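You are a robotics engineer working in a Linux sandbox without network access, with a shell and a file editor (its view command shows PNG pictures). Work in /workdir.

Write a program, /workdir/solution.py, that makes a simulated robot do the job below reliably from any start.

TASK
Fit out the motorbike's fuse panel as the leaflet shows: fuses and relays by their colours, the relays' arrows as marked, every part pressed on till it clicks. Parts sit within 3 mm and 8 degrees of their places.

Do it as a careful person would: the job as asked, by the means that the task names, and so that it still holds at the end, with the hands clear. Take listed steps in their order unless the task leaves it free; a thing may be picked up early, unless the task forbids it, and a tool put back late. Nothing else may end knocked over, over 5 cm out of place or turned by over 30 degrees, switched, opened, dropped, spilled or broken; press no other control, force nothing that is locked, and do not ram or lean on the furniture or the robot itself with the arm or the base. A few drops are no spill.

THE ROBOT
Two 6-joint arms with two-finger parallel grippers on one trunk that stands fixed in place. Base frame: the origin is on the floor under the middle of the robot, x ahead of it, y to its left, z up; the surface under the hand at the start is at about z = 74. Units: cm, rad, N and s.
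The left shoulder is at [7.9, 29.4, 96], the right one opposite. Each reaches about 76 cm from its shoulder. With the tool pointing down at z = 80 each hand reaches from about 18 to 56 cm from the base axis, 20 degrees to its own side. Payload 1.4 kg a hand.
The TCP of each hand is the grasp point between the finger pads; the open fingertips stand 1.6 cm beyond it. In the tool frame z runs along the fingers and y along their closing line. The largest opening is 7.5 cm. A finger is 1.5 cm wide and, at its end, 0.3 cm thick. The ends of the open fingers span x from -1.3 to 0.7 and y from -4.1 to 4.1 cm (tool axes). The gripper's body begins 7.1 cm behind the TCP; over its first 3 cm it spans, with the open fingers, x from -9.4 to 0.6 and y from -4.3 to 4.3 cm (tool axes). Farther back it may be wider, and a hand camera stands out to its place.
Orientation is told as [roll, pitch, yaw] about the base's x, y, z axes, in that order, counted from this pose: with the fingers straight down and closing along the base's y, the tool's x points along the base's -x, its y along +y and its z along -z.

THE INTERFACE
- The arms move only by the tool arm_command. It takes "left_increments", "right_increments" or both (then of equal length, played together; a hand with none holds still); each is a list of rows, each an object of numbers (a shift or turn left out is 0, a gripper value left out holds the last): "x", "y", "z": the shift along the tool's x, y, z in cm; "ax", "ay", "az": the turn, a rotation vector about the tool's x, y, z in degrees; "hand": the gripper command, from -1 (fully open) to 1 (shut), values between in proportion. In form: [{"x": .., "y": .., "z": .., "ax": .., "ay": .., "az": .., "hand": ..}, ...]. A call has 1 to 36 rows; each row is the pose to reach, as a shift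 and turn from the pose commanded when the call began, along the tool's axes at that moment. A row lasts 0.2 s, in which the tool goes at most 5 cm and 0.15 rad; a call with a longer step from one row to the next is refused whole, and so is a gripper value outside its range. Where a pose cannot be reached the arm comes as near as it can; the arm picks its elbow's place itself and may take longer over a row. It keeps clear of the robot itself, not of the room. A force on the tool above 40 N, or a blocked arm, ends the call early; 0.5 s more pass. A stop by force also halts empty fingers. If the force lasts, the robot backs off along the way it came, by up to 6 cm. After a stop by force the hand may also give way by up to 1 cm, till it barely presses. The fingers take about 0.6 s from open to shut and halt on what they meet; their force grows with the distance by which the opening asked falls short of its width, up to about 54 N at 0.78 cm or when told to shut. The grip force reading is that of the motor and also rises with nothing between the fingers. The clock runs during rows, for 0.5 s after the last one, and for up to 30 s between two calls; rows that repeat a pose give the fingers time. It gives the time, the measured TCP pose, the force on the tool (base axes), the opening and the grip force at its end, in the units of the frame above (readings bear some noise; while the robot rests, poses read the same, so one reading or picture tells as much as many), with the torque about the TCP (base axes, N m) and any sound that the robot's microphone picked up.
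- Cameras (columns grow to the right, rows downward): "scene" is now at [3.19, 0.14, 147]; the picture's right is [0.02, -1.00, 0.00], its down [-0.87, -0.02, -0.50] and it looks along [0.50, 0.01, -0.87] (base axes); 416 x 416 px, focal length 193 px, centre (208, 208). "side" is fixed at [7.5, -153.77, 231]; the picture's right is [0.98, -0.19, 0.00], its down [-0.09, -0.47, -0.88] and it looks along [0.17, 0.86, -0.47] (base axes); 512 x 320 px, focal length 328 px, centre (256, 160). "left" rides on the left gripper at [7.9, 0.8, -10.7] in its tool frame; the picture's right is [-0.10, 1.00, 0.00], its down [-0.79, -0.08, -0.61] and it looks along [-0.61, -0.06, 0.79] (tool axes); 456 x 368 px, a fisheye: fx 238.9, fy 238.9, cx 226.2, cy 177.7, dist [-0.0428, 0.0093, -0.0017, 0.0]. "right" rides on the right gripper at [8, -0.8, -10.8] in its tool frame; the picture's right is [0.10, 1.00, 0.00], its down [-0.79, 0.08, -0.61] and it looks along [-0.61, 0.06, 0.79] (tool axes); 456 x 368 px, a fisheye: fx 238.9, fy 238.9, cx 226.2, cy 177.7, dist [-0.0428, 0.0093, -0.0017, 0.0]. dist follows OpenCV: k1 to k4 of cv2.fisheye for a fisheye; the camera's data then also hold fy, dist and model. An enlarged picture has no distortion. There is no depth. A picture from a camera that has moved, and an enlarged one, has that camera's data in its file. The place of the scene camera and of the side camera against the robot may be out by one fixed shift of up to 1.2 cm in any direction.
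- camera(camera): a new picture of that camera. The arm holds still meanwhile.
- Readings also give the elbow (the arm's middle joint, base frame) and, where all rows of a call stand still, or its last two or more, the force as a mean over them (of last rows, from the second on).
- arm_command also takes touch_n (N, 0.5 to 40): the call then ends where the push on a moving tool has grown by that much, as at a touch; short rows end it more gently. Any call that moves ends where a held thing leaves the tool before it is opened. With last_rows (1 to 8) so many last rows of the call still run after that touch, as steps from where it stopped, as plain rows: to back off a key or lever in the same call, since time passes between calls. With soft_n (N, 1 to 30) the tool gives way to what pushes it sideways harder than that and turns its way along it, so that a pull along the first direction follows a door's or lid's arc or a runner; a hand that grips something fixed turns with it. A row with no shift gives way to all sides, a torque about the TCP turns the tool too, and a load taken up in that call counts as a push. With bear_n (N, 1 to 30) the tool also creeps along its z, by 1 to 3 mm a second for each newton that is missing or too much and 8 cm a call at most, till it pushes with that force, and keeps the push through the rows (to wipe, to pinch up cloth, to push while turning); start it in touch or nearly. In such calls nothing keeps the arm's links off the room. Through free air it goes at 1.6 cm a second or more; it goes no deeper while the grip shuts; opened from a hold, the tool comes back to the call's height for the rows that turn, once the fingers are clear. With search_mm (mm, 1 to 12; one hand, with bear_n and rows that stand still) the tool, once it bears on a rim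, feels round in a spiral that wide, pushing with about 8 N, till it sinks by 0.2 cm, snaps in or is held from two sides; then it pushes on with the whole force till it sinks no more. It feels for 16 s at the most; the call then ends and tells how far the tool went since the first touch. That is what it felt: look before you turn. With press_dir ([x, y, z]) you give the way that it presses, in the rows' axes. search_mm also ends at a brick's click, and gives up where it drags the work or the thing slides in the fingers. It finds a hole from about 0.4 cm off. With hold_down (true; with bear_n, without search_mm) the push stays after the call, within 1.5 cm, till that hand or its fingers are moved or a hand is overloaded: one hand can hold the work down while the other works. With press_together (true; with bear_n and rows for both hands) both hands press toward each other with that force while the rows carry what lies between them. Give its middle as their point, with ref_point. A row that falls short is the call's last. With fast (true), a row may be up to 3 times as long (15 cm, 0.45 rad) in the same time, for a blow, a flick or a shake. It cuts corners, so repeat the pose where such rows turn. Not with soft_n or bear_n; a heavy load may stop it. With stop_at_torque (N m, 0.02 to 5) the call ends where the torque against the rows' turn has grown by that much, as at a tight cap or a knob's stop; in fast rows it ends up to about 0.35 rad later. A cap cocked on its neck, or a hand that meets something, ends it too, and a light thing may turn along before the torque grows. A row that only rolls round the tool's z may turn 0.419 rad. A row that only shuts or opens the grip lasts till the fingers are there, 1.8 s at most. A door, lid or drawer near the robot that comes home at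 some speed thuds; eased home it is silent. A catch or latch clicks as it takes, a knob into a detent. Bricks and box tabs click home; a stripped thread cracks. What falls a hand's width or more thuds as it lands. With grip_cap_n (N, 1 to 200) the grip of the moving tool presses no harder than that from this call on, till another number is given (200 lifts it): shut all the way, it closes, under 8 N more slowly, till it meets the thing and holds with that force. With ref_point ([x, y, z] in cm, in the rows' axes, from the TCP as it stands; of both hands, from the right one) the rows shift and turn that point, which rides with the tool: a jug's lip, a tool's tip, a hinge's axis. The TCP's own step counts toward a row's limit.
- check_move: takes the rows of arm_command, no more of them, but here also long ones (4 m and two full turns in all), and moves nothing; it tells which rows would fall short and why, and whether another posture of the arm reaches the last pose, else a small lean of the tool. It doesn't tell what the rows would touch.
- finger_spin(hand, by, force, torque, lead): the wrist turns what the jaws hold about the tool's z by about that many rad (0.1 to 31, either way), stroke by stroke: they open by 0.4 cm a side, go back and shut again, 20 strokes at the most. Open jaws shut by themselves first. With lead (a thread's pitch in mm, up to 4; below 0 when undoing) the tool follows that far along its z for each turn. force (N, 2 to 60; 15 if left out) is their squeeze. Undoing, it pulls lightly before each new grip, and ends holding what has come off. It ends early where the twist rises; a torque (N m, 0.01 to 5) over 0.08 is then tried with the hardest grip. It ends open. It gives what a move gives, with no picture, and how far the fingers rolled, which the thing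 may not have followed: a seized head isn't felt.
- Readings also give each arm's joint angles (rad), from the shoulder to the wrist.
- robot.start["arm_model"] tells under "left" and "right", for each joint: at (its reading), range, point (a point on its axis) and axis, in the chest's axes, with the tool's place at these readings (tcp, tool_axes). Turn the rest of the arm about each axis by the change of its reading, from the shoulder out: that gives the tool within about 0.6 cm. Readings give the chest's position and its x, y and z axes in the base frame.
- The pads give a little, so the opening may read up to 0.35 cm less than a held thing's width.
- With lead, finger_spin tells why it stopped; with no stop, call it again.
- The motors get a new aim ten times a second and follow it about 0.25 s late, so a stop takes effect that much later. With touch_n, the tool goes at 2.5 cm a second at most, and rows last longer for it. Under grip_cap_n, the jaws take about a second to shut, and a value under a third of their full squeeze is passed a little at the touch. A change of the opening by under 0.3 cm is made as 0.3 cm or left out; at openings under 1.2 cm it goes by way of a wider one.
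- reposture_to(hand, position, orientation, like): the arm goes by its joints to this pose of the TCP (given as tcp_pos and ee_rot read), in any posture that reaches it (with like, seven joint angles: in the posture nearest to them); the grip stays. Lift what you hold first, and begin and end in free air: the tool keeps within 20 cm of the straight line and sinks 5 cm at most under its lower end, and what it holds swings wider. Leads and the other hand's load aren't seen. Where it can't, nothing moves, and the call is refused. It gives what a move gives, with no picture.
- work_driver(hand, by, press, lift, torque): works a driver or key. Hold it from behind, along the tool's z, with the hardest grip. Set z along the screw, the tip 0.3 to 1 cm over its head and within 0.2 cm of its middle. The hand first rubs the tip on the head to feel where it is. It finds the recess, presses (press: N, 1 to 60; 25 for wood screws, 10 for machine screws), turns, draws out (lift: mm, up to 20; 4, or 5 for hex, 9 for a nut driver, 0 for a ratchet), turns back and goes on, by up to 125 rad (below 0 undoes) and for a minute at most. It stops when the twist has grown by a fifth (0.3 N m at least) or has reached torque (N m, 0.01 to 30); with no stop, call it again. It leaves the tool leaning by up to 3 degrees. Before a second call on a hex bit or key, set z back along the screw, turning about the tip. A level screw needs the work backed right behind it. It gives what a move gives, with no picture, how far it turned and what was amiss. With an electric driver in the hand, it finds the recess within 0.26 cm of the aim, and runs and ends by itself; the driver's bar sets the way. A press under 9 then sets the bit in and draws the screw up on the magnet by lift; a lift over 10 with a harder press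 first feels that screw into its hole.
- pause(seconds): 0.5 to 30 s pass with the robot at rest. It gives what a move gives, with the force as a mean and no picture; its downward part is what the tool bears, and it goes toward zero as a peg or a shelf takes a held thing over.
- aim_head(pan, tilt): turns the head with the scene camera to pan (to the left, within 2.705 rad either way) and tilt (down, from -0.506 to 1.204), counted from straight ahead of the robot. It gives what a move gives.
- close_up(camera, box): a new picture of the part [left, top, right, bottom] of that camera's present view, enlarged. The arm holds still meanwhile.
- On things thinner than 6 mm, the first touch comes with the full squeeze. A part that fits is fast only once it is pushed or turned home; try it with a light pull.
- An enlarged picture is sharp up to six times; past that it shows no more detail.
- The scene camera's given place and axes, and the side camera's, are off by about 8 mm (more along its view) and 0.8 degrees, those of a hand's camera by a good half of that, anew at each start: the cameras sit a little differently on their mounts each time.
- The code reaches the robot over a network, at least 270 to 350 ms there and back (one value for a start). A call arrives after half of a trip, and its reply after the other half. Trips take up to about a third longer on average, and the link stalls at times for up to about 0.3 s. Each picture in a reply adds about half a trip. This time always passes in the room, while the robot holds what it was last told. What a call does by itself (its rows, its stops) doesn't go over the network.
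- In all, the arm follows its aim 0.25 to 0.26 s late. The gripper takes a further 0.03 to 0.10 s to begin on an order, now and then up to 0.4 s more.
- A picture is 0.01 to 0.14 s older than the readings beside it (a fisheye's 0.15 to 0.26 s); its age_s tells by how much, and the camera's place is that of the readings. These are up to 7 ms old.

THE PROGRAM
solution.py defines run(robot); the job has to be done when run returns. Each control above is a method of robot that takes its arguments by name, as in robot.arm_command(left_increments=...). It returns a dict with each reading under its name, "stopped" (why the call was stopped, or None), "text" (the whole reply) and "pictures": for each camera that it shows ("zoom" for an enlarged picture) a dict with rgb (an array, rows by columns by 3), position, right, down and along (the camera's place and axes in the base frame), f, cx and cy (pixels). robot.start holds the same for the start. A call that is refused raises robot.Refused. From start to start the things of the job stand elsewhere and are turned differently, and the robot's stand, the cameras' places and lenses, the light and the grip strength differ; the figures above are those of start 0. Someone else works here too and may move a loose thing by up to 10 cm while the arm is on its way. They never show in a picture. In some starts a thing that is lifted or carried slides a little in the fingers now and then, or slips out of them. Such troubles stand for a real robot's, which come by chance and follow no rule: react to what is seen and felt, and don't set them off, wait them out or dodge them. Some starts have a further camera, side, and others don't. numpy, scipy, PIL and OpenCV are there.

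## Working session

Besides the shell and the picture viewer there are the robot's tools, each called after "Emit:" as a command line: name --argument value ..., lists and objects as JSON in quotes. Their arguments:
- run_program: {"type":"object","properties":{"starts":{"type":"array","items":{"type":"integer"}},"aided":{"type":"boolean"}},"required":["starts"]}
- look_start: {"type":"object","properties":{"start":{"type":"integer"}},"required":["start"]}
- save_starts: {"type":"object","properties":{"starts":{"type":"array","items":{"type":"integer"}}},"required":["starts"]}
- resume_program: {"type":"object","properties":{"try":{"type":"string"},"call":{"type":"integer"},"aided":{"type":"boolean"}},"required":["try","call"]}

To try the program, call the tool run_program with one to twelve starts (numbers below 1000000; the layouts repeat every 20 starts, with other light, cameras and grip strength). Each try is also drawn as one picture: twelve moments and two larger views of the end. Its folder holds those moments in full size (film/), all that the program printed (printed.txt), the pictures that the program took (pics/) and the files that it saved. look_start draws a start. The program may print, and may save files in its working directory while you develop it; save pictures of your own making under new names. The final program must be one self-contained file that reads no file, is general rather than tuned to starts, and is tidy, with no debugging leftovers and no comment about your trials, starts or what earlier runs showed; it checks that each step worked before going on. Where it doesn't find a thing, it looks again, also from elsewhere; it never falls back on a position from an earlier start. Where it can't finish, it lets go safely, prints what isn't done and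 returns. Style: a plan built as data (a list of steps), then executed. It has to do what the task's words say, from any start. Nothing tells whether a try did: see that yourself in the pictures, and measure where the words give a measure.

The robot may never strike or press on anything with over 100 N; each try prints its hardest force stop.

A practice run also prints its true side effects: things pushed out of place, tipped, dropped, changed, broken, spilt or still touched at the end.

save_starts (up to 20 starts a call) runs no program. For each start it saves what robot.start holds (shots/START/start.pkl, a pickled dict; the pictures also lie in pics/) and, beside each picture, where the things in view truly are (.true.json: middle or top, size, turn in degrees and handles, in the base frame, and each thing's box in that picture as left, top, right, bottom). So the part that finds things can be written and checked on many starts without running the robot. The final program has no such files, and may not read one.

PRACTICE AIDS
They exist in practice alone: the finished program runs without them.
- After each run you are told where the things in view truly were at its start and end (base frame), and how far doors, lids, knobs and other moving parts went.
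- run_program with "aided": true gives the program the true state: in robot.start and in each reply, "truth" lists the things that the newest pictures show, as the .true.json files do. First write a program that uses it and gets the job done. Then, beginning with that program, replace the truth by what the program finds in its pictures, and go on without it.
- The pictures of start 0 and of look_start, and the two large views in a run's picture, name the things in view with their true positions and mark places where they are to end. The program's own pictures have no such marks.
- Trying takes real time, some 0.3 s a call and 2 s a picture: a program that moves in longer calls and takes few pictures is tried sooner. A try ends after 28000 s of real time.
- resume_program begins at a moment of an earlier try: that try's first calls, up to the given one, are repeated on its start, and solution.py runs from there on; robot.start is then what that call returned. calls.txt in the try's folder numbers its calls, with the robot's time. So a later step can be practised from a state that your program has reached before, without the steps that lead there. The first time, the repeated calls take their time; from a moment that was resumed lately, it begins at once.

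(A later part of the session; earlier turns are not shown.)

```bash
cd /workdir && cat src/f_parts.py src/g_bench.py
```

```text
# ---------------------------------------------------------------- the parts and the ways to hold them

class Grasps:
    """Poses of the tool in a part's frame, each with its opening and a cost that grows as the hold gets weaker.

    A pair of faces is given by the turn that brings the closing line across it, the width between the faces,
    their breadth and their height.
    """

    def __init__(self, faces):
        poses, widths, costs, leans = [], [], [], []
        lean, depth, aside = (a.ravel() for a in np.meshgrid(np.arange(-180, 180, 15), (0.35, 0.5, 0.7, 0.92),
                                                             np.linspace(-0.48, 0.48, 7)))
        c, s = np.abs(np.cos(np.radians(lean))), np.abs(np.sin(np.radians(lean)))
        for yaw, width, breadth, height in faces:
            reach = max(breadth, width * (breadth < 0.5))
            tip = np.c_[aside * (c * breadth + s * height) - FINGER[0, 1:3].mean(), 0 * c,
                        (depth - 0.5) * (c * height + s * reach) - TIP]
            G = shift(height / 2 * EZ) @ aimed(lean=lean) @ shift(tip)
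            face = np.array(list(itertools.product(np.linspace(-0.5, 0.5, 15) * breadth, [0], np.linspace(0, height, 15))))
            x, _, z = np.moveaxis(apply(inv(G), face), -1, 0)
            a, b, _, _ = finger_section(z)
            pad = (x > a) & (x < b) & (z < TIP) & (z > TIP - 2.6)
            share = pad / np.maximum(pad.sum(1, keepdims=True), 1)
            centre = share @ face
            strength = (share * norm(face - centre[:, None], axis=2)).sum(1)
            good = strength > 0.45 * strength.max()
            for flip in (0, 180):
                poses += list(turn(EZ, yaw + flip) @ G[good])
                costs += list(np.log(strength.max() / strength[good]) + 0.4 * np.abs(centre[good, 0]))
                widths += [width] * good.sum()
                leans += list(lean[good])
        self.poses, self.widths, self.costs, self.leans = (np.array(v) for v in (poses, widths, costs, leans))


class Part:
    """A part with its seat on the panel, and what is believed about its pose.

    The belief is told in the world while the part lies or sits, and in the tool's frame while a hand holds it.
    The entry is how far the part goes down from first meeting its socket.
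    """

    def __init__(self, name, shape, paint, seat, entry, twins, rests, grasps):
        self.name, self.shape, self.paint, self.seat, self.entry = name, shape, paint, shift(seat), entry
        self.twins, self.grasps = turn(EZ, np.arange(twins) * 360 / twins), grasps
        self.rests = np.array([pose(Rotation.align_vectors([-EZ], [down])[0].as_matrix()) for down in rests])
        self.corners = shape.points[::2 if len(shape.points) > 100 else 1]
        self.belief, self.hand, self.width, self.missed_at = None, None, 0.0, []
        self.entered = self.seated = False
        self.arrow = np.zeros(4) if twins == 1 else None

    @property
    def pose(self):
        return self.hand.pose @ self.belief.T if self.hand else self.belief.T

    @property
    def middle(self):
        return apply(self.pose, self.shape.middle)

    @property
    def gripped(self):
        return self.hand.width > 0.5 * self.width

    def lying(self, X, yaws, rests=None):
        """Poses of the part around a point, resting in each of its ways."""
        turns = turn(EZ, np.asarray(yaws))[:, None] @ (self.rests if rests is None else rests)
        return (shift(X) @ turns @ shift(-self.shape.middle)).reshape(-1, 4, 4)

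    def read_arrow(self, view):
        """Add what a view shows of a relay's arrow, and turn the belief the way that it most likely points."""
        face = level(np.array(list(itertools.product(np.linspace(-1.15, 1.15, 24), repeat=2))), self.shape.high[2])
        X = apply(self.belief.T, face)
        sight = view.camera[:3, 3] - X
        u = view.project(X)
        seen = ~view.hidden(u, norm(sight, axis=1) - 0.2) & ((u > 0) & (u < view.size)).all(1)
        facing = unit(sight[0]) @ self.belief.T[:3, 2]
        if facing < 0.15 or seen.mean() < 0.4:
            return
        rgb = view.sample(u)[seen, 0]
        mark = rgb[:, 0] * (1 if self.paint == 'blue' else -1)
        turns = turn(EZ, np.arange(4) * 90)
        x, y, _ = np.moveaxis(apply(inv(turns), face[seen]), -1, 0)
        inside = (x < ARROW[1, 0]) & (np.abs(y) < ARROW[2, 1] * (x - ARROW[0, 0]) / (ARROW[1, 0] - ARROW[0, 0]))
        inside = inside - inside.mean(1, keepdims=True)
        match = unit(inside) @ (mark - mark.mean()) / np.hypot(norm(mark - mark.mean()), 3 * len(mark) ** 0.5)
        self.arrow += match * smooth(match.max(), 0.4, 0.7) * seen.mean()
        best = self.arrow.argmax()
        log('arrow', facing, seen.mean(), match, self.arrow)  # dbg
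        self.belief, self.arrow = self.belief.moved(right=turns[best]), np.roll(self.arrow, -best)

    @property
    def arrow_known(self):
        return self.arrow is None or self.arrow[0] - self.arrow[1:].max() > 0.12


def make_parts():
    relay = Grasps([(0, 2.8, 2.8, 3.0), (90, 2.8, 2.8, 3.0)])
    fuse = Grasps([(0, 0.5, 1.85, 1.25), (90, 1.87, 0.5, 1.25)])
    parts = [Part(f'{colour} relay', relay_shape(colour), colour, (3.6, y, TOP), 1.25, 1,
                  [EX, EY, -EX, -EY, -EZ, EZ], relay) for colour, y in RELAY_Y.items()]
    parts += [Part(f'{colour} fuse', fuse_shape(colour), colour, (BLOCK_AT[0], y, TOP + BLOCK_HEIGHT), 0.65, 2,
                   [EY, EX, -EZ, EZ], fuse) for colour, y in FUSE_Y.items()]
    parts += [Part('flasher can', flasher_shape(), 'metal', FLASHER_AT, 1.36, 2, [*level(circle(1, 8)[:4], 0), -EZ, EZ],
                   Grasps([(yaw, 3.0, 0.4, 3.5) for yaw in range(0, 180, 30)])),
              Part('ignition unit', ignition_shape(), 'red', IGNITION_AT + 1.25 * EZ, 1.22, 2, [EX, EY, -EZ, EZ],
                   Grasps([(0, 5.6, 2.4, 3.6), (90, 2.42, 5.6, 3.6)])),
              Part('lid', lid_shape(), 'metal', BLOCK_AT, BLOCK_HEIGHT, 2, [-EZ], Grasps([(90, 3.45, 6, 2.4)]))]
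    return {part.name: part for part in parts}


# ---------------------------------------------------------------- the bench as the cameras find it

TABLE_HEIGHT = 74
TABLE = Shape([box((0, 0, -10), (300, 300, 20), 'hidden')])
SHELF = Shape([box((4.5, 0, 84.5), (25, 88, 5), 'hidden'), box((-2, 0, 120), (14, 14, 66), 'hidden')])


def balance(view, T):
    """The gains that make the panel's white and grey fittings neutral."""
    rgb, solid, _ = view.patches(PANEL, T, 120)
    grey = np.median(rgb[np.isin(PANEL.paint[solid], (PAINT['grey'], PAINT['white']))], 0)
    return grey.mean() / grey


class Bench:
    """Knows where the robot, the panel and the loose things are."""

    def __init__(self, robot):
        self.link = Link(robot)
        self.arms = [Arm(self.link, 'left'), Arm(self.link, 'right')]
        self.parts = make_parts()
        self.ground = [(TABLE, shift((TABLE_HEIGHT + 10) * EZ)), (SHELF, np.eye(4))]
        self.fixtures, self.head, self.lens, self.gains = {}, None, None, 1.0
        self.rng = np.random.default_rng(0)

    def other(self, arm):
        return self.arms[arm is self.arms[0]]

    def things(self, arm=None, but=None):
        """What an arm has to keep clear of, or with no arm named all that is on the table."""
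        parts = [p for p in self.parts.values() if p.belief and p is not but and (not p.hand or arm and p.hand is not arm)]
        return (self.ground + list(self.fixtures.values())
                + [(p.shape, p.pose) for p in parts] + (self.other(arm).things() if arm else []))

    def go(self, arm, T):
        """Take a hand to a pose by a clear way."""
        q, margin = arm.reach(T)
        if margin < 0:
            raise Trouble(f'the {arm.name} arm cannot reach its aim')
        arm.follow(arm.route(q, self.things(arm)), 2.5 if arm.held else 4.0)

    def park(self, *arms):
        for arm in arms:
            q = joints(shift((20, 26 * arm.side, 5)) @ aimed(50 * arm.side))
            if np.abs(arm.q - q).max() > 0.15:
                arm.follow(arm.route(q, self.things(arm)), 2.5 if arm.held else 4.0)

    def overview(self, points):
        """The head camera's view of some points, put together from close-ups."""
        X = apply(inv(self.head), points)
        u = np.clip(X[:, :2] / X[:, 2:] * self.lens['f'] + (self.lens['cx'], self.lens['cy']), 0, len(self.lens['rgb']))
        lo, hi = u.min(0), u.max(0)
        width, height = hi - lo
        count = int(np.ceil(width / height - 0.3))
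        half = max(height / 2, width / count / 2) + 1
        centres = np.linspace(lo[0] + half, hi[0] - half, count) if count > 1 else [lo[0] + width / 2]
        views = [View(self.link.close_up('scene', (x, lo[1] + height / 2), half), self.head, self.gains) for x in centres]
        whole = views[0]
        for view in views[1:]:
            scale = whole.f / view.f
            place = np.c_[np.eye(2) * scale, whole.c - view.c * scale]
            size = np.array([int(place[0, 2] + view.size[0] * scale), whole.size[1]])
            rgb = cv2.warpAffine(view.rgb, place, size.tolist(), borderMode=cv2.BORDER_REPLICATE)
            rgb[:, :whole.size[0] - 2] = whole.rgb[:, :-2]
            whole = whole.but(rgb=rgb, size=size)
        return whole

    def find_panel(self):
        """Find the panel with the head camera and make its frame the world's."""
        self.park(*self.arms)
        for pan, tilt, centre in ((0.08, 1.0, (50, 7)), (0.4, 1.0, (45, 30)), (-0.3, 1.0, (45, -18))):
            self.link.call('aim_head', pan=pan, tilt=tilt)
            self.lens = self.link.call('camera', camera='scene')['pictures']['scene']
            self.head, around = camera_pose(self.lens), shift((*centre, TABLE_HEIGHT))
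            view = self.overview(apply(around, level(SQUARE * 28, 0)))
            doubt = spread((5, 5, 1.2), (1, 1, 6))
            guesses = candidates(view, PANEL, around @ turn(EZ, np.arange(-24, 25, 6)), 20, 3, 80)
            T = max((Fit(view, PANEL, T, doubt, 8) for _, T in guesses), key=lambda fit: fit.score).T
            view = self.overview(apply(T, PANEL.points))
            fit = best_fit(view, PANEL, T, doubt, 1.0)
            log('panel', fit.score, deg(fit.T)); show('panel', view, (PANEL, fit.T))  # dbg
            if fit.score > 0.4:
                self.gains, world = balance(view, fit.T), inv(fit.T)
                self.head = world @ self.head
                self.ground = [(TABLE, np.eye(4)), (SHELF, world), (PANEL, np.eye(4))]
                for arm in self.arms:
                    arm.base = world @ arm.shoulder
                return
        raise Trouble('the fuse panel is not in view')

    def sight_panel(self, arm, radius):
        """Fit the panel in a picture of a hand's camera and let the arm learn from it."""
        view = arm.view(PANEL.middle, 12 + radius / 2, self.things(arm)[3:])
        doubt = spread(radius, 1.5 * radius)
        guesses = candidates(view, PANEL, turn(EZ, radius * np.array([-1.2, 0, 1.2])), radius, 2, 90) if radius > 1 else []
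        fits = [Fit(view, PANEL, T, doubt, 26, spacing=9) for _, T in [*guesses, (0, np.eye(4))]]
        fit = max(fits, key=lambda fit: fit.score)
        log('sight', arm.name, np.array([f.score for f in fits]), deg(fit.T)); show('sight', view, (PANEL, fit.T))  # dbg
        if fit.score > 0.45:
            if not arm.sightings:
                arm.gains = balance(view, fit.T)
            arm.learn(view, fit)

    def sight_fingers(self, arm):
        """Find where the hand's camera sits against its fingers."""
        belief = Belief(np.eye(4), spread(0.5, 0.6, arm.mount))
        for width, radius in ((5.0, 1.2), (1.5, 0.5)):
            arm.grip(width)
            view = arm.view(apply(arm.pose, (-1.5, 0, -1)), 5).but(camera=arm.eye, screens=[])
            belief, fit = belief.after(view, fingers_shape(arm.width), radius, 0.01, 0.1)
            log('fingers', arm.name, fit.score, deg(belief.T)); show('fingers', view, (fingers_shape(arm.width), fit.T))  # dbg
            if fit.score < 0.3:
                return False
        arm.eye = inv(belief.T) @ arm.eye
        arm.errors[18:] = untwist(belief.T)
        return True

    def calibrate(self, arm):
        """Learn an arm's errors from pictures of its fingers and of the panel."""
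        self.park(self.other(arm))
        rng = np.random.default_rng(1)
        turns = aimed(rng.uniform(-130, 130, 1500), rng.uniform(0, 75, 1500), rng.uniform(-180, 180, 1500))
        poses = arm.standpoints(PANEL.middle, 27, turns, 0.35)
        q, margin = arm.reach(poses)
        q = q[(margin > 0.15) & (poses[:, 2, 3] > 13) & ((poses @ arm.eye)[:, 2, 2] < -0.55)]
        q = q[arm.room(q, [(shape, shift(4 * EZ - 3 * EX) @ T) for shape, T in self.things(arm)]) > 2.5]
        chosen = [q[np.argmax((arm.frames(q)[:, 6] @ arm.eye)[:, 2, 3])]]
        while len(chosen) < 8:
            chosen.append(q[np.argmax(norm((q[:, None] - chosen) * (2, 2, 1.5, 1, 1, 0.6), axis=2).min(1))])
        for spot in ((-12, 8 * arm.side, 16), (-16, 20, 16), (-10, -14, 18), (-16, 0, 22)):
            self.go(arm, shift(spot) @ aimed(-20 * arm.side, 15, -25 * arm.side))
            if self.sight_fingers(arm):
                break
        else:
            raise Trouble(f'the {arm.name} camera does not make out its fingers')
        while chosen:
            q = chosen.pop(np.argmin(np.abs(arm.q - chosen).max(1)) if arm.sightings else 0)
            arm.follow(arm.route(q, self.things(arm)))
            self.link.call('pause', seconds=0.5)
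            self.sight_panel(arm, (5.0, 3.0, 2.0)[min(len(arm.sightings), 2)])
        if len(arm.sightings) < 5:
            raise Trouble(f'the {arm.name} camera does not make out the panel')
```

```bash
cd /workdir && cat src/h_survey.py src/i_plan.py
```

```text
# ---------------------------------------------------------------- finding the loose things

WORK_AREA = level(SQUARE * (26, 37) + (-1, 7), 0)
UPRIGHT = spread((1.5, 1.5, 0.25), (0.5, 0.5, 8))


def greenness(view):
    """How much each pixel has the table's colour."""
    green = chroma(view.rgb) @ HUE[PAINT['green']]
    u = view.project(level(np.mgrid[-22:14, -24:30].reshape(2, -1).T, 0)).round().astype(int)
    x, y = u[((u >= 0) & (u < view.size)).all(1)].T
    return smooth(green / max(np.percentile(green[y, x], 75) if len(x) else 0, 0.02), 0.3, 0.75)


def find_leaflet(view):
    """The leaflet's pose, by the line along which its white foot meets the table."""
    light = view.rgb.mean(2) / np.median(view.rgb)
    green = greenness(view)
    cues = view.but(rgb=np.dstack([green, (1 - green) * smooth(light, 0.9, 1.3)]).astype(np.float32))
    poses = (shift(np.arange(9, 30, 0.15)[:, None, None] * EX) @ turn(EZ, np.arange(-30, 30, 0.7))).reshape(-1, 4, 4)
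    along = np.arange(-32, 32.5, 0.5)
    table, paper = (cues.sample(view.project(apply(poses, along[:, None] * EY + offset))) for offset in (-0.4 * EX, 0.4 * EZ))
    foot = (table[..., 0] - table[..., 1]).clip(0) * paper[..., 1]
    best = foot.sum(1).argmax()
    sums = np.convolve(foot[best], np.ones(int(4 * LEAFLET.high[1])), 'same')
    log('leaflet', sums.max(), deg(poses[best]), along[sums.argmax()])  # dbg
    return poses[best] @ shift(along[sums.argmax()] * EY)


def unexplained(view, paint):
    """A view of how much each pixel looks like a paint where no known thing would."""
    c, light = chroma(view.rgb), view.rgb.mean(2)
    if paint in VIVID:
        cue, alike = smooth(c @ HUE[paint], 0.08, 0.18) * ((c @ HUE[VIVID].T).argmax(2) == VIVID.index(paint)), [paint]
    else:
        green, table = greenness(view), np.zeros(light.shape, np.uint8)
        surely = cv2.erode((green > 0.9).astype(np.uint8), np.ones((9, 9)))
        cv2.fillConvexPoly(table, cv2.convexHull(cv2.findNonZero(surely)) if surely.any() else view.size * (SQUARE > 0), 1)
        cue = table * (1 - green) * (1 - smooth(norm(c, axis=2), 0.06, 0.12)) * smooth(light / np.median(light), 0.3, 1.3)
        alike = [PAINT[name] for name in ('white', 'grey', 'metal')]
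    known = np.zeros(light.shape, np.uint8)
    for shape, T in view.screens[2:]:
        for ends, name, *_ in shape.solids:
            X = apply(inv(view.camera) @ T, ends.reshape(-1, 3))
            if X[:, 2].min() > 1 and (PAINT[name] in alike or name == 'hidden' and shape is not PANEL):
                cv2.fillConvexPoly(known, cv2.convexHull(view.pixel(X).round().astype(np.int32)), 2)
            elif shape is PANEL and name == 'dark' and paint not in VIVID:
                cv2.fillConvexPoly(known, cv2.convexHull(view.pixel(X).round().astype(np.int32)), 1)
    known = cv2.dilate(known, np.ones((5, 5)))
    cue *= np.choose(known, [1, smooth(light / np.median(light), 0.9, 1.3), 0])
    cv2.imwrite('/tmp/cue%d.png' % paint, 255 * cue) if VERBOSE else 0  # dbg
    return view.but(rgb=np.dstack([cue] * 3).astype(np.float32))


def likely_places(cues, shape, count):
    """The points at which the strongest patches of a shape's size would lie."""
    size = min(shape.span, 3) * cues.f / cues.camera[2, 3] / 2.5
    blob = cv2.GaussianBlur(cues.rgb[..., 0], (0, 0), size)
    y, x = np.nonzero((blob == cv2.dilate(blob, np.ones((int(3 * size) | 1,) * 2))) & (blob > 0.04))
    eye, rays = cues.camera[:3, 3], cues.ray(np.c_[x, y][np.argsort(-blob[y, x])]) @ cues.camera[:3, :3].T
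    depth = np.min([thing.cast(apply(inv(T), eye), rays @ T[:3, :3])[0] for thing, T in cues.screens], 0)
    X = eye + rays * (np.minimum(depth, 200) + (shape.high - shape.low).min() / 2 / rays[:, 2])[:, None]
    return X[(X[:, 2] < 8) & (np.abs(X[:, :2] - (-1, 9)) < (28, 40)).all(1)][:count]


class Surveyor(Bench):
    """Keeps track of the fixtures and the parts with the head camera, and with the hands' where that fails."""

    def screened(self, view, arm=None):
        """A view of the head or of an arm, with all known things as its screens."""
        arms = self.other(arm).things() + arm.things()[:2] if arm else self.arms[0].things() + self.arms[1].things()
        return view.but(screens=self.things() + arms)

    def find_fixtures(self, view):
        self.fixtures['leaflet'] = LEAFLET, find_leaflet(view)
        for name, (shape, around, radius) in FIXTURES.items():
            old = self.fixtures.pop(name, None)
            clear = self.screened(view)
            if not old or recognise(clear, shape, [(0, old[1])], spread(0.1, 0.5))[0] < 0.35:
                poses = shift((*around, 0)) @ turn(EZ, np.arange(-45, 46, 3))
                score, T = recognise(clear, shape, candidates(clear, shape, poses, radius, 4, 4 * shape.span + 30), UPRIGHT)
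                log('fixture', name, score, deg(T))  # dbg
                old = (shape, shift(-T[2, 3] * EZ) @ T) if score > 0.2 else old
            if old:
                self.fixtures[name] = old

    def spot(self, view, part, least, arm=None):
        """Search a view for a part."""
        view, doubt = self.screened(view, arm), spread(0.6, 10, shift(part.shape.middle))
        cues = unexplained(view, part.shape.paint[0])
        for X in likely_places(cues, part.shape, 5):
            guesses = candidates(view, part.shape, part.lying(X, range(0, 360, 18)), 0.5 + part.shape.span / 2, 3, 40)
            score, T = recognise(view, part.shape, guesses, doubt)
            cover = cues.patches(part.shape, T)[0].mean() if score else 0
            score *= smooth(cover, 0, 0.4) * 0.6 ** sum(norm(X - place) < 2.5 for place in part.missed_at)
            log('  place', part.name, X, score, cover, T[:3, 2]) if VERBOSE and score > .05 else 0  # dbg
            if score > least:
                least, part.belief = score, Belief(T, doubt)
        log('spot', part.name, least, part.middle if part.belief else None)  # dbg

    def survey(self, wanted=None):
        """Bring what is known of the loose things up to date with the head camera."""
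        self.park(*self.arms)
        view = self.overview(WORK_AREA)
        self.find_fixtures(view)
        loose = [part for part in self.parts.values() if not part.seated and not part.hand]
        for part in [part for part in loose if part.belief]:
            old, part.belief = part.belief, None
            if recognise(self.screened(view), part.shape, [(0, old.T)], spread(0.25, 2, shift(part.shape.middle)))[0] > 0.3:
                part.belief = old
        loose.sort(key=lambda part: (part.shape.paint[0] not in VIVID, part.name == 'flasher can', -part.shape.span))
        for least, part in itertools.product((0.5, 0.12), loose):
            if not part.belief:
                self.spot(view, part, 0.12 if part is wanted else least)
        show('survey', view, *self.things()[3:], gains=self.gains)  # dbg

    def stand(self, X, arms, toward=EZ, distances=(17, 22, 28), but=None, beside=None):
        """Bring one of the arms to where its camera sees a point, from about one of the given directions.

        The other arm is parked, unless the view is taken beside it.
        """
        turns = aimed(*(self.rng.uniform(lo, hi, 2500) for lo, hi in ((-150, 150), (0, 85), (-180, 180))))
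        options, others = [], beside.things() if beside else []
        for arm, distance in itertools.product(arms, distances):
            poses = arm.standpoints(X, distance, turns)
            q, margin = arm.reach(poses)
            eyes = (poses @ arm.eye)[:, :3, 3]
            astray = norm(unit(eyes - X)[:, None] - unit(toward).reshape(-1, 3), axis=2).min(1)
            cost = (6 * astray ** 2 + shortfall(margin, 0.08, 0.4) + distance / 7 + 0.25 * np.abs(q - arm.q).max(1)
                    + 0.6 * poses[:, 2, 2] + norm(X[:2] - arm.base[:2, 3]) / 15)
            i = np.argsort(cost)[:min(300, np.isfinite(cost).sum())]
            cost[i] += shortfall(arm.room(q[i], self.things() + others), 2.0, 3.0)
            cost[i] += 4 * blocked(X, unit(eyes[i] - X), distance, self.things(but=but) + others)
            options += [(cost[k], arm, poses[k]) for k in i if np.isfinite(cost[k])]
        if not options:
            raise Trouble('no hand can get a view')
        _, arm, T = min(options, key=lambda option: option[0])
        if not beside:
            self.park(self.other(arm))
        self.go(arm, T)
        self.link.call('pause', seconds=0.5)
        return arm

    def locate(self, part):
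        """Find a part with the head camera, or else with the hands' cameras from above and behind what may hide it."""
        self.survey(part)
        for x, y in ((8, 14), (-12, 18), (-16, -8), (8, -12), (-4, 0), (-10, 36)):
            if part.belief:
                return
            X = np.array([x, y, 0.0]) + self.rng.uniform(-2, 2, 3) * (1, 1, 0)
            arm = self.stand(X, self.arms, EZ + 0.15 * EX, (32, 38))
            view = arm.view(X, 15)
            self.spot(view, part, 0.15, arm)
            show('search', view, *self.things()[3:])  # dbg
        if not part.belief:
            raise Trouble(f'the {part.name} is nowhere to be seen')

    def examine(self, part):
        """Look closely at a part and at what is near it, from two sides, to learn how they lie."""
        X = part.middle
        arm = self.stand(X, self.arms, but=part)
        view = arm.view(X, part.shape.span + 2, self.things(arm, part)[2:])
        score = self.identify(view, part, 1.8, 0.55)
        show('examine', view, (part.shape, part.pose))  # dbg
        if score < 0.25:
            part.missed_at.append(X)
            part.belief = None
            raise Trouble(f'the {part.name} is not where it was seen')
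        if part.arrow is not None:
            part.arrow = np.zeros(4)
            part.read_arrow(view)
        self.examine_neighbours(arm, part)
        top = part.pose[:3, 2]
        side = top if not part.arrow_known and abs(top[2]) < 0.8 else (X - view.camera[:3, 3]) * (1, 1, 0)
        self.look(self.stand(part.middle, [arm], unit(side) + 1.2 * EZ, but=part), part, 0.7, 0.05)

    def identify(self, view, part, radius, enough):
        """Work out anew how a part lies: at rest in one of its ways or, if none fits well enough, leaning."""
        X, centre = part.middle, shift(part.shape.middle)
        guesses = candidates(view, part.shape, part.lying(X, range(0, 360, 12)), radius, 8)
        score, T = recognise(view, part.shape, guesses, spread(0.8, 10, centre))
        log('identify', part.name, score, T[:3, 2])  # dbg
        if score < enough:
            leaning = part.lying(X, [0], pose(Rotation.random(1200, self.rng).as_matrix()))
            other = recognise(view, part.shape, candidates(view, part.shape, leaning, radius, 12), spread(0.8, 12, centre))
            log('  leaning', other[0], other[1][:3, 2])  # dbg
            score, T = other if other[0] > score + 0.03 else (score, T)
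        if score > 0.25:
            part.belief = Belief(T, spread(0.6, 5, centre)).after(view, part.shape, 0.2, 0.1)[0]
        return score

    def examine_neighbours(self, arm, part):
        X, reach = part.middle[None], [part.shape.span + 5]
        stands = [name for name in FIXTURES if name in self.fixtures
                  and self.fixtures[name][0].gap(apply(inv(self.fixtures[name][1]), X), reach) < reach]
        parts = [p for p in self.parts.values() if p.belief and not p.seated and p is not part
                 and p.shape.gap(apply(inv(p.pose), X), reach) < reach]
        if stands or parts:
            view = arm.view(part.middle, reach[0] + 4)
            for other in parts:
                self.identify(view.but(screens=view.screens + self.things(arm, other)[2:]), other, 1.2, 0.35)
            for name in stands:
                shape, T = self.fixtures.pop(name)
                fit = best_fit(self.screened(view, arm), shape, T, spread((0.4, 0.4, 0.03), (0.1, 0.1, 1.5)), 0.6)
                log('stand', name, fit.score, deg(inv(T) @ fit.T))  # dbg
                self.fixtures[name] = shape, fit.T if fit.score > 0.35 else T
            show('neighbours', view, *self.things()[3:])  # dbg

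    def look(self, arm, part, radius, doubt=0.12):
        """Check with a hand's camera that a part lies where it is believed to, and refine that belief."""
        view = arm.view(part.middle, part.shape.span + radius + 0.4, self.things(arm, part)[2:])
        prior = part.belief.moved(more=spread(doubt, 0.6, shift(part.shape.middle)))
        belief, fit = prior.after(view, part.shape, radius, 0.04)
        log('look', part.name, fit.score, int(fit.length), agreement(view, part.shape, fit.T), apply(belief.T, part.shape.middle), deg(inv(part.belief.T) @ belief.T)); show('look', view, (part.shape, fit.T))  # dbg
        if fit.score * agreement(view, part.shape, fit.T) < 0.2:
            raise Trouble(f'the {part.name} is not where it was seen')
        part.belief = belief
        if part.arrow is not None:
            part.read_arrow(view)


# ---------------------------------------------------------------- choosing grasps and where the hands meet

PLAY = 0.4


def by_width(widths, measure):
    """Apply measure(width, indices) to the grasps of each opening."""
    out = np.zeros(len(widths))
    for width in np.unique(widths):
        i = np.flatnonzero(widths == width)
        out[i] = measure(width, i)
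    return out


def apart(G, width, poses, widths, lenient=0.0):
    """The cost of one hand's being at the grasp G and another at each of the poses, both opening a little.

    Hands that close along the same line need more room, since one could shut on the other's fingers.
    """
    def gap(balls, T, other):
        return clearance(apply(T, balls[:, :3]), balls[:, 3], [(fingers_shape(other, PLAY), np.eye(4)), (WRIST, np.eye(4))], 0.7)

    def measure(other, i):
        T = inv(G) @ poses[i]
        out = gap(hand_balls(other, PLAY, 0.5), T, width)
        free = out > 0
        out[free] = np.minimum(out[free], gap(hand_balls(width, PLAY, 0.5), inv(T[free]), other))
        return out

    poses, widths = np.array(poses), np.array(widths)
    wrists = apply(inv(G) @ poses, (-4.4, 0, -12))
    out, i = np.full(len(poses), -1.0), np.flatnonzero(norm(wrists - (-4.4, 0, -12), axis=1) > 8)
    out[i] = by_width(widths[i], lambda other, k: measure(other, i[k]))
    return 1.5 + 2 * shortfall(out + lenient - 0.25 * (poses[:, :3, 1] @ G[:3, 1]) ** 2, 0.1, 0.4)


class Planner(Surveyor):
    """Works out by which hands and grasps a part gets from where it is to its seat."""

    def stance(self, arm, poses, widths, things, away, least, floor):
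        """The cost of the hand's being at each pose with its fingers nearly shut, and of its way out by away."""
        (q, margin), (back, margin2) = arm.reach(poses), arm.reach(away)
        cost = 1.5 * shortfall(np.minimum(margin, margin2), 0.05, 0.4)
        for angles, others, lo, hi in ((q, things[:1], floor, floor + 0.1), (q, things[1:], least, 1.0),
                                       ((2 * q + back) / 3, things[1:], least, 0), (back, things[1:], 0.4, 0)):
            i = np.flatnonzero(np.isfinite(cost))
            gap = by_width(widths[i], lambda width, k: arm.room(angles[i[k]], others, hand_balls(width, 0, 0.5)))
            cost[i] += 1.5 * shortfall(gap, lo, max(hi, lo + 1e-3))
        return cost

    def picking(self, arm, part):
        """The cost of picking a part up by each of its grasps."""
        g = part.grasps
        poses = part.pose @ g.poses
        lean = np.degrees(np.arccos(-poses[:, 2, 2].clip(-1, 1)))
        thin = part.shape.span < 2
        cost = np.where(lean < 55, (lean / (25 if thin else 35)) ** 2 + g.costs * (2 if thin else 1), np.inf)
        i = np.flatnonzero(np.isfinite(cost))
        cost[i] += self.stance(arm, poses[i], g.widths[i], self.things(but=part), poses[i] @ shift(-4 * EZ), 0.2,
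                               -0.15 if thin else 0.3)
        return cost

    def placing(self, arm, part, grasps, widths):
        """The cost of seating a part that is held by each of some grasps, and the best of its twins for that."""
        lean = np.degrees(np.arccos(-grasps[:, 2, 2].clip(-1, 1)))
        i = np.flatnonzero(lean < 50)
        costs = np.full((len(part.twins), len(grasps)), np.inf)
        for cost, twin in zip(costs, part.twins):
            poses = part.seat @ twin @ grasps[i]
            cost[i] = (lean[i] / 25) ** 2 + self.stance(arm, poses, widths[i], self.things(but=part),
                                                        shift((part.entry + 4) * EZ) @ poses, 0.12, 0) / 2
        return costs.min(0), part.twins[costs.argmin(0)]

    def resting(self, part):
        """A pose of the tool at which a held part lies on a free stretch of the table, or is just above it."""
        arm, count = part.hand, 6000
        places = self.rng.uniform((-20, -20, 0), (12, 30, 0), (count, 3))
        ways = self.rng.integers(len(part.rests), size=count)
        poses = shift(places) @ turn(EZ, self.rng.uniform(0, 360, count)) @ part.rests[ways] @ shift(-part.shape.middle)
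        corners, poses = apply(poses, part.corners), poses @ inv(part.belief.T)
        balls = hand_balls(arm.width + 2 * PLAY, 0, 0.5)
        lowest, hand = corners[..., 2].min(1), (apply(poses, balls[:, :3])[..., 2] - balls[:, 3]).min(1) - 0.1
        lift = shift(-np.minimum(lowest, hand)[:, None] * EZ)
        poses, corners, drop = lift @ poses, apply(lift, corners), np.maximum(lowest - hand, 0)
        cost = (shortfall(1.5 - drop, 0, 1.5) + drop + (np.abs(part.rests[ways, 2, 2]) > 0.5) + poses[:, 2, 2]
                + 2 * shortfall(clearance(corners, np.zeros(corners.shape[1]), self.things()[1:], 4), 1, 4)
                + norm(places - (-10, 0, 0), axis=1) / 15 + shortfall(arm.reach(poses)[1], 0.05, 0.3))
        i = np.argsort(cost)[:300]
        cost[i] += self.stance(arm, poses[i], np.full(len(i), arm.width), self.things(), shift(4 * EZ) @ poses[i], 0.5, -0.1)
        if not np.isfinite(cost[i].min()):
            raise Trouble(f'there is no room to lay the {part.name} down')
        return poses[i[cost[i].argmin()]]

    def meeting(self, giver, G, taker, H):
        """A pose for a part, low over the table, at which one hand can hold it by G and the other come to H."""
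        rng = np.random.default_rng(2)
        poses = pose(Rotation.random(5000, rng).as_matrix(), rng.uniform((-18, -14, 10), (-2, 14, 26), (5000, 3)))
        things = self.things(but=giver.held)
        for size in (0.25, 0.12, 0):
            (a, margin), (b, margin2), (c, margin3) = (arm.reach(poses @ T) for arm, T in
                                                       ((giver, G), (taker, H), (taker, H @ shift(-6 * EZ))))
            cost = (sum(shortfall(m, 0.06, 0.5) for m in (margin, margin2, margin3)) + poses[:, 2, 3] / 15
                    + norm(poses[:, :2, 3] - (-11, 2), axis=1) / 25 + 0.1 * np.abs(a - giver.q).max(1))
            i = np.argsort(cost)[:min(60, np.isfinite(cost).sum())]
            for arm, q in ((giver, a), (taker, b), (taker, c)):
                cost[i] += shortfall(arm.room(q[i], things, hand_balls(3.5)), 2.0, 3.0)
            i = [k for k in i[np.argsort(cost[i])][:12] if np.isfinite(cost[k])
                 and taker.room(b[k], giver.things(a[k])[2:], hand_balls(3.5)) > 1.5
                 and giver.room(a[k], taker.things(b[k])[2:], hand_balls(3.5)) > 1.5]
            if not i:
                return None
            steps = rng.normal(size=(len(i), 60, 6)) * size * (10, 10, 10, 1, 1, 1) * (np.arange(60) > 0)[:, None]
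            best, poses = poses[i[0]], (poses[i, None] @ twist(steps)).reshape(-1, 4, 4)
        return best

    def chain(self, part):
        """The cheapest list of holds, each an arm with a grasp and its width, that ends at the part's seat."""
        g = part.grasps
        ends = {arm: self.placing(arm, part, g.poses, g.widths)[0] + 2 * g.costs for arm in self.arms}
        if part.hand:
            starts = [(0.0, (part.hand, inv(part.belief.T), part.hand.width))]
            direct = self.placing(part.hand, part, inv(part.belief.T)[None], np.array([part.hand.width]))[0][0]
            options = [(direct, [starts[0][1]])]
        else:
            starts, options = [], []
            for arm in self.arms:
                cost = self.picking(arm, part)
                k = np.argmin(cost + ends[arm])
                options.append((cost[k] + ends[arm][k] - g.costs[k], [(arm, g.poses[k], g.widths[k])]))
                starts += [(cost[k], (arm, g.poses[k], g.widths[k])) for k in np.argsort(cost)[:45] if np.isfinite(cost[k])]
        for arm in self.arms:
            last = [k for k in np.argsort(ends[arm])[:40] if np.isfinite(ends[arm][k])]
            sources = [s for s in starts if s[1][0] is not arm]
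            options += [(cost + total, [hold, (arm, g.poses[k], g.widths[k])])
                        for cost, hold in sources for total, k in self.passes(g, hold, last, ends[arm])]
        if min(cost for cost, _ in options) > 5:
            options += self.detours(g, starts, ends)
        options.sort(key=lambda option: option[0])
        for cost, holds in options[:14]:
            if np.isfinite(cost) and all(self.meeting(a[0], a[1], b[0], b[1]) is not None for a, b in zip(holds, holds[1:])):
                log('chain', part.name, cost, [(h[0].name, (np.round(h[1][:3, 2], 1) + 0).tolist(), (np.round(h[1][:3, 1], 1) + 0).tolist(), np.round(apply(h[1], (0.11, 0, TIP)), 1).tolist()) for h in holds])  # dbg
                return holds
        return None

    @staticmethod
    def passes(g, hold, takers, ahead):
        """The two best of some grasps to take a part over from a hold, each with its cost and that which lies ahead."""
        takers = np.array(takers, int)
        cost = ahead[takers] + apart(hold[1], hold[2], g.poses[takers], g.widths[takers])
        return [(cost[k], takers[k]) for k in np.argsort(cost)[:2] if np.isfinite(cost[k])]

    def detours(self, g, starts, ends):
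        """Chains in which the other hand holds the part for a while and gives it back."""
        options, middles = [], np.flatnonzero(g.leans % 90 == 0)
        for arm in self.arms:
            last = [k for k in np.argsort(ends[arm])[:16] if np.isfinite(ends[arm][k])]
            sources = sorted((s for s in starts if s[1][0] is arm), key=lambda s: s[0])[:25]
            ahead, then = np.full(len(g.poses), np.inf), np.zeros(len(g.poses), int)
            for k in last if sources else []:
                cost = ends[arm][k] + apart(g.poses[k], g.widths[k], g.poses[middles], g.widths[middles]) + g.costs[middles]
                better = cost < ahead[middles]
                ahead[middles[better]], then[middles[better]] = cost[better], k
            takers = [k for k in np.argsort(ahead)[:80] if np.isfinite(ahead[k])]
            options += [(cost + total, [hold, (self.other(arm), g.poses[k], g.widths[k]), (arm, g.poses[then[k]], g.widths[then[k]])])
                        for cost, hold in sources for total, k in self.passes(g, hold, takers, ahead)]
        return options
```

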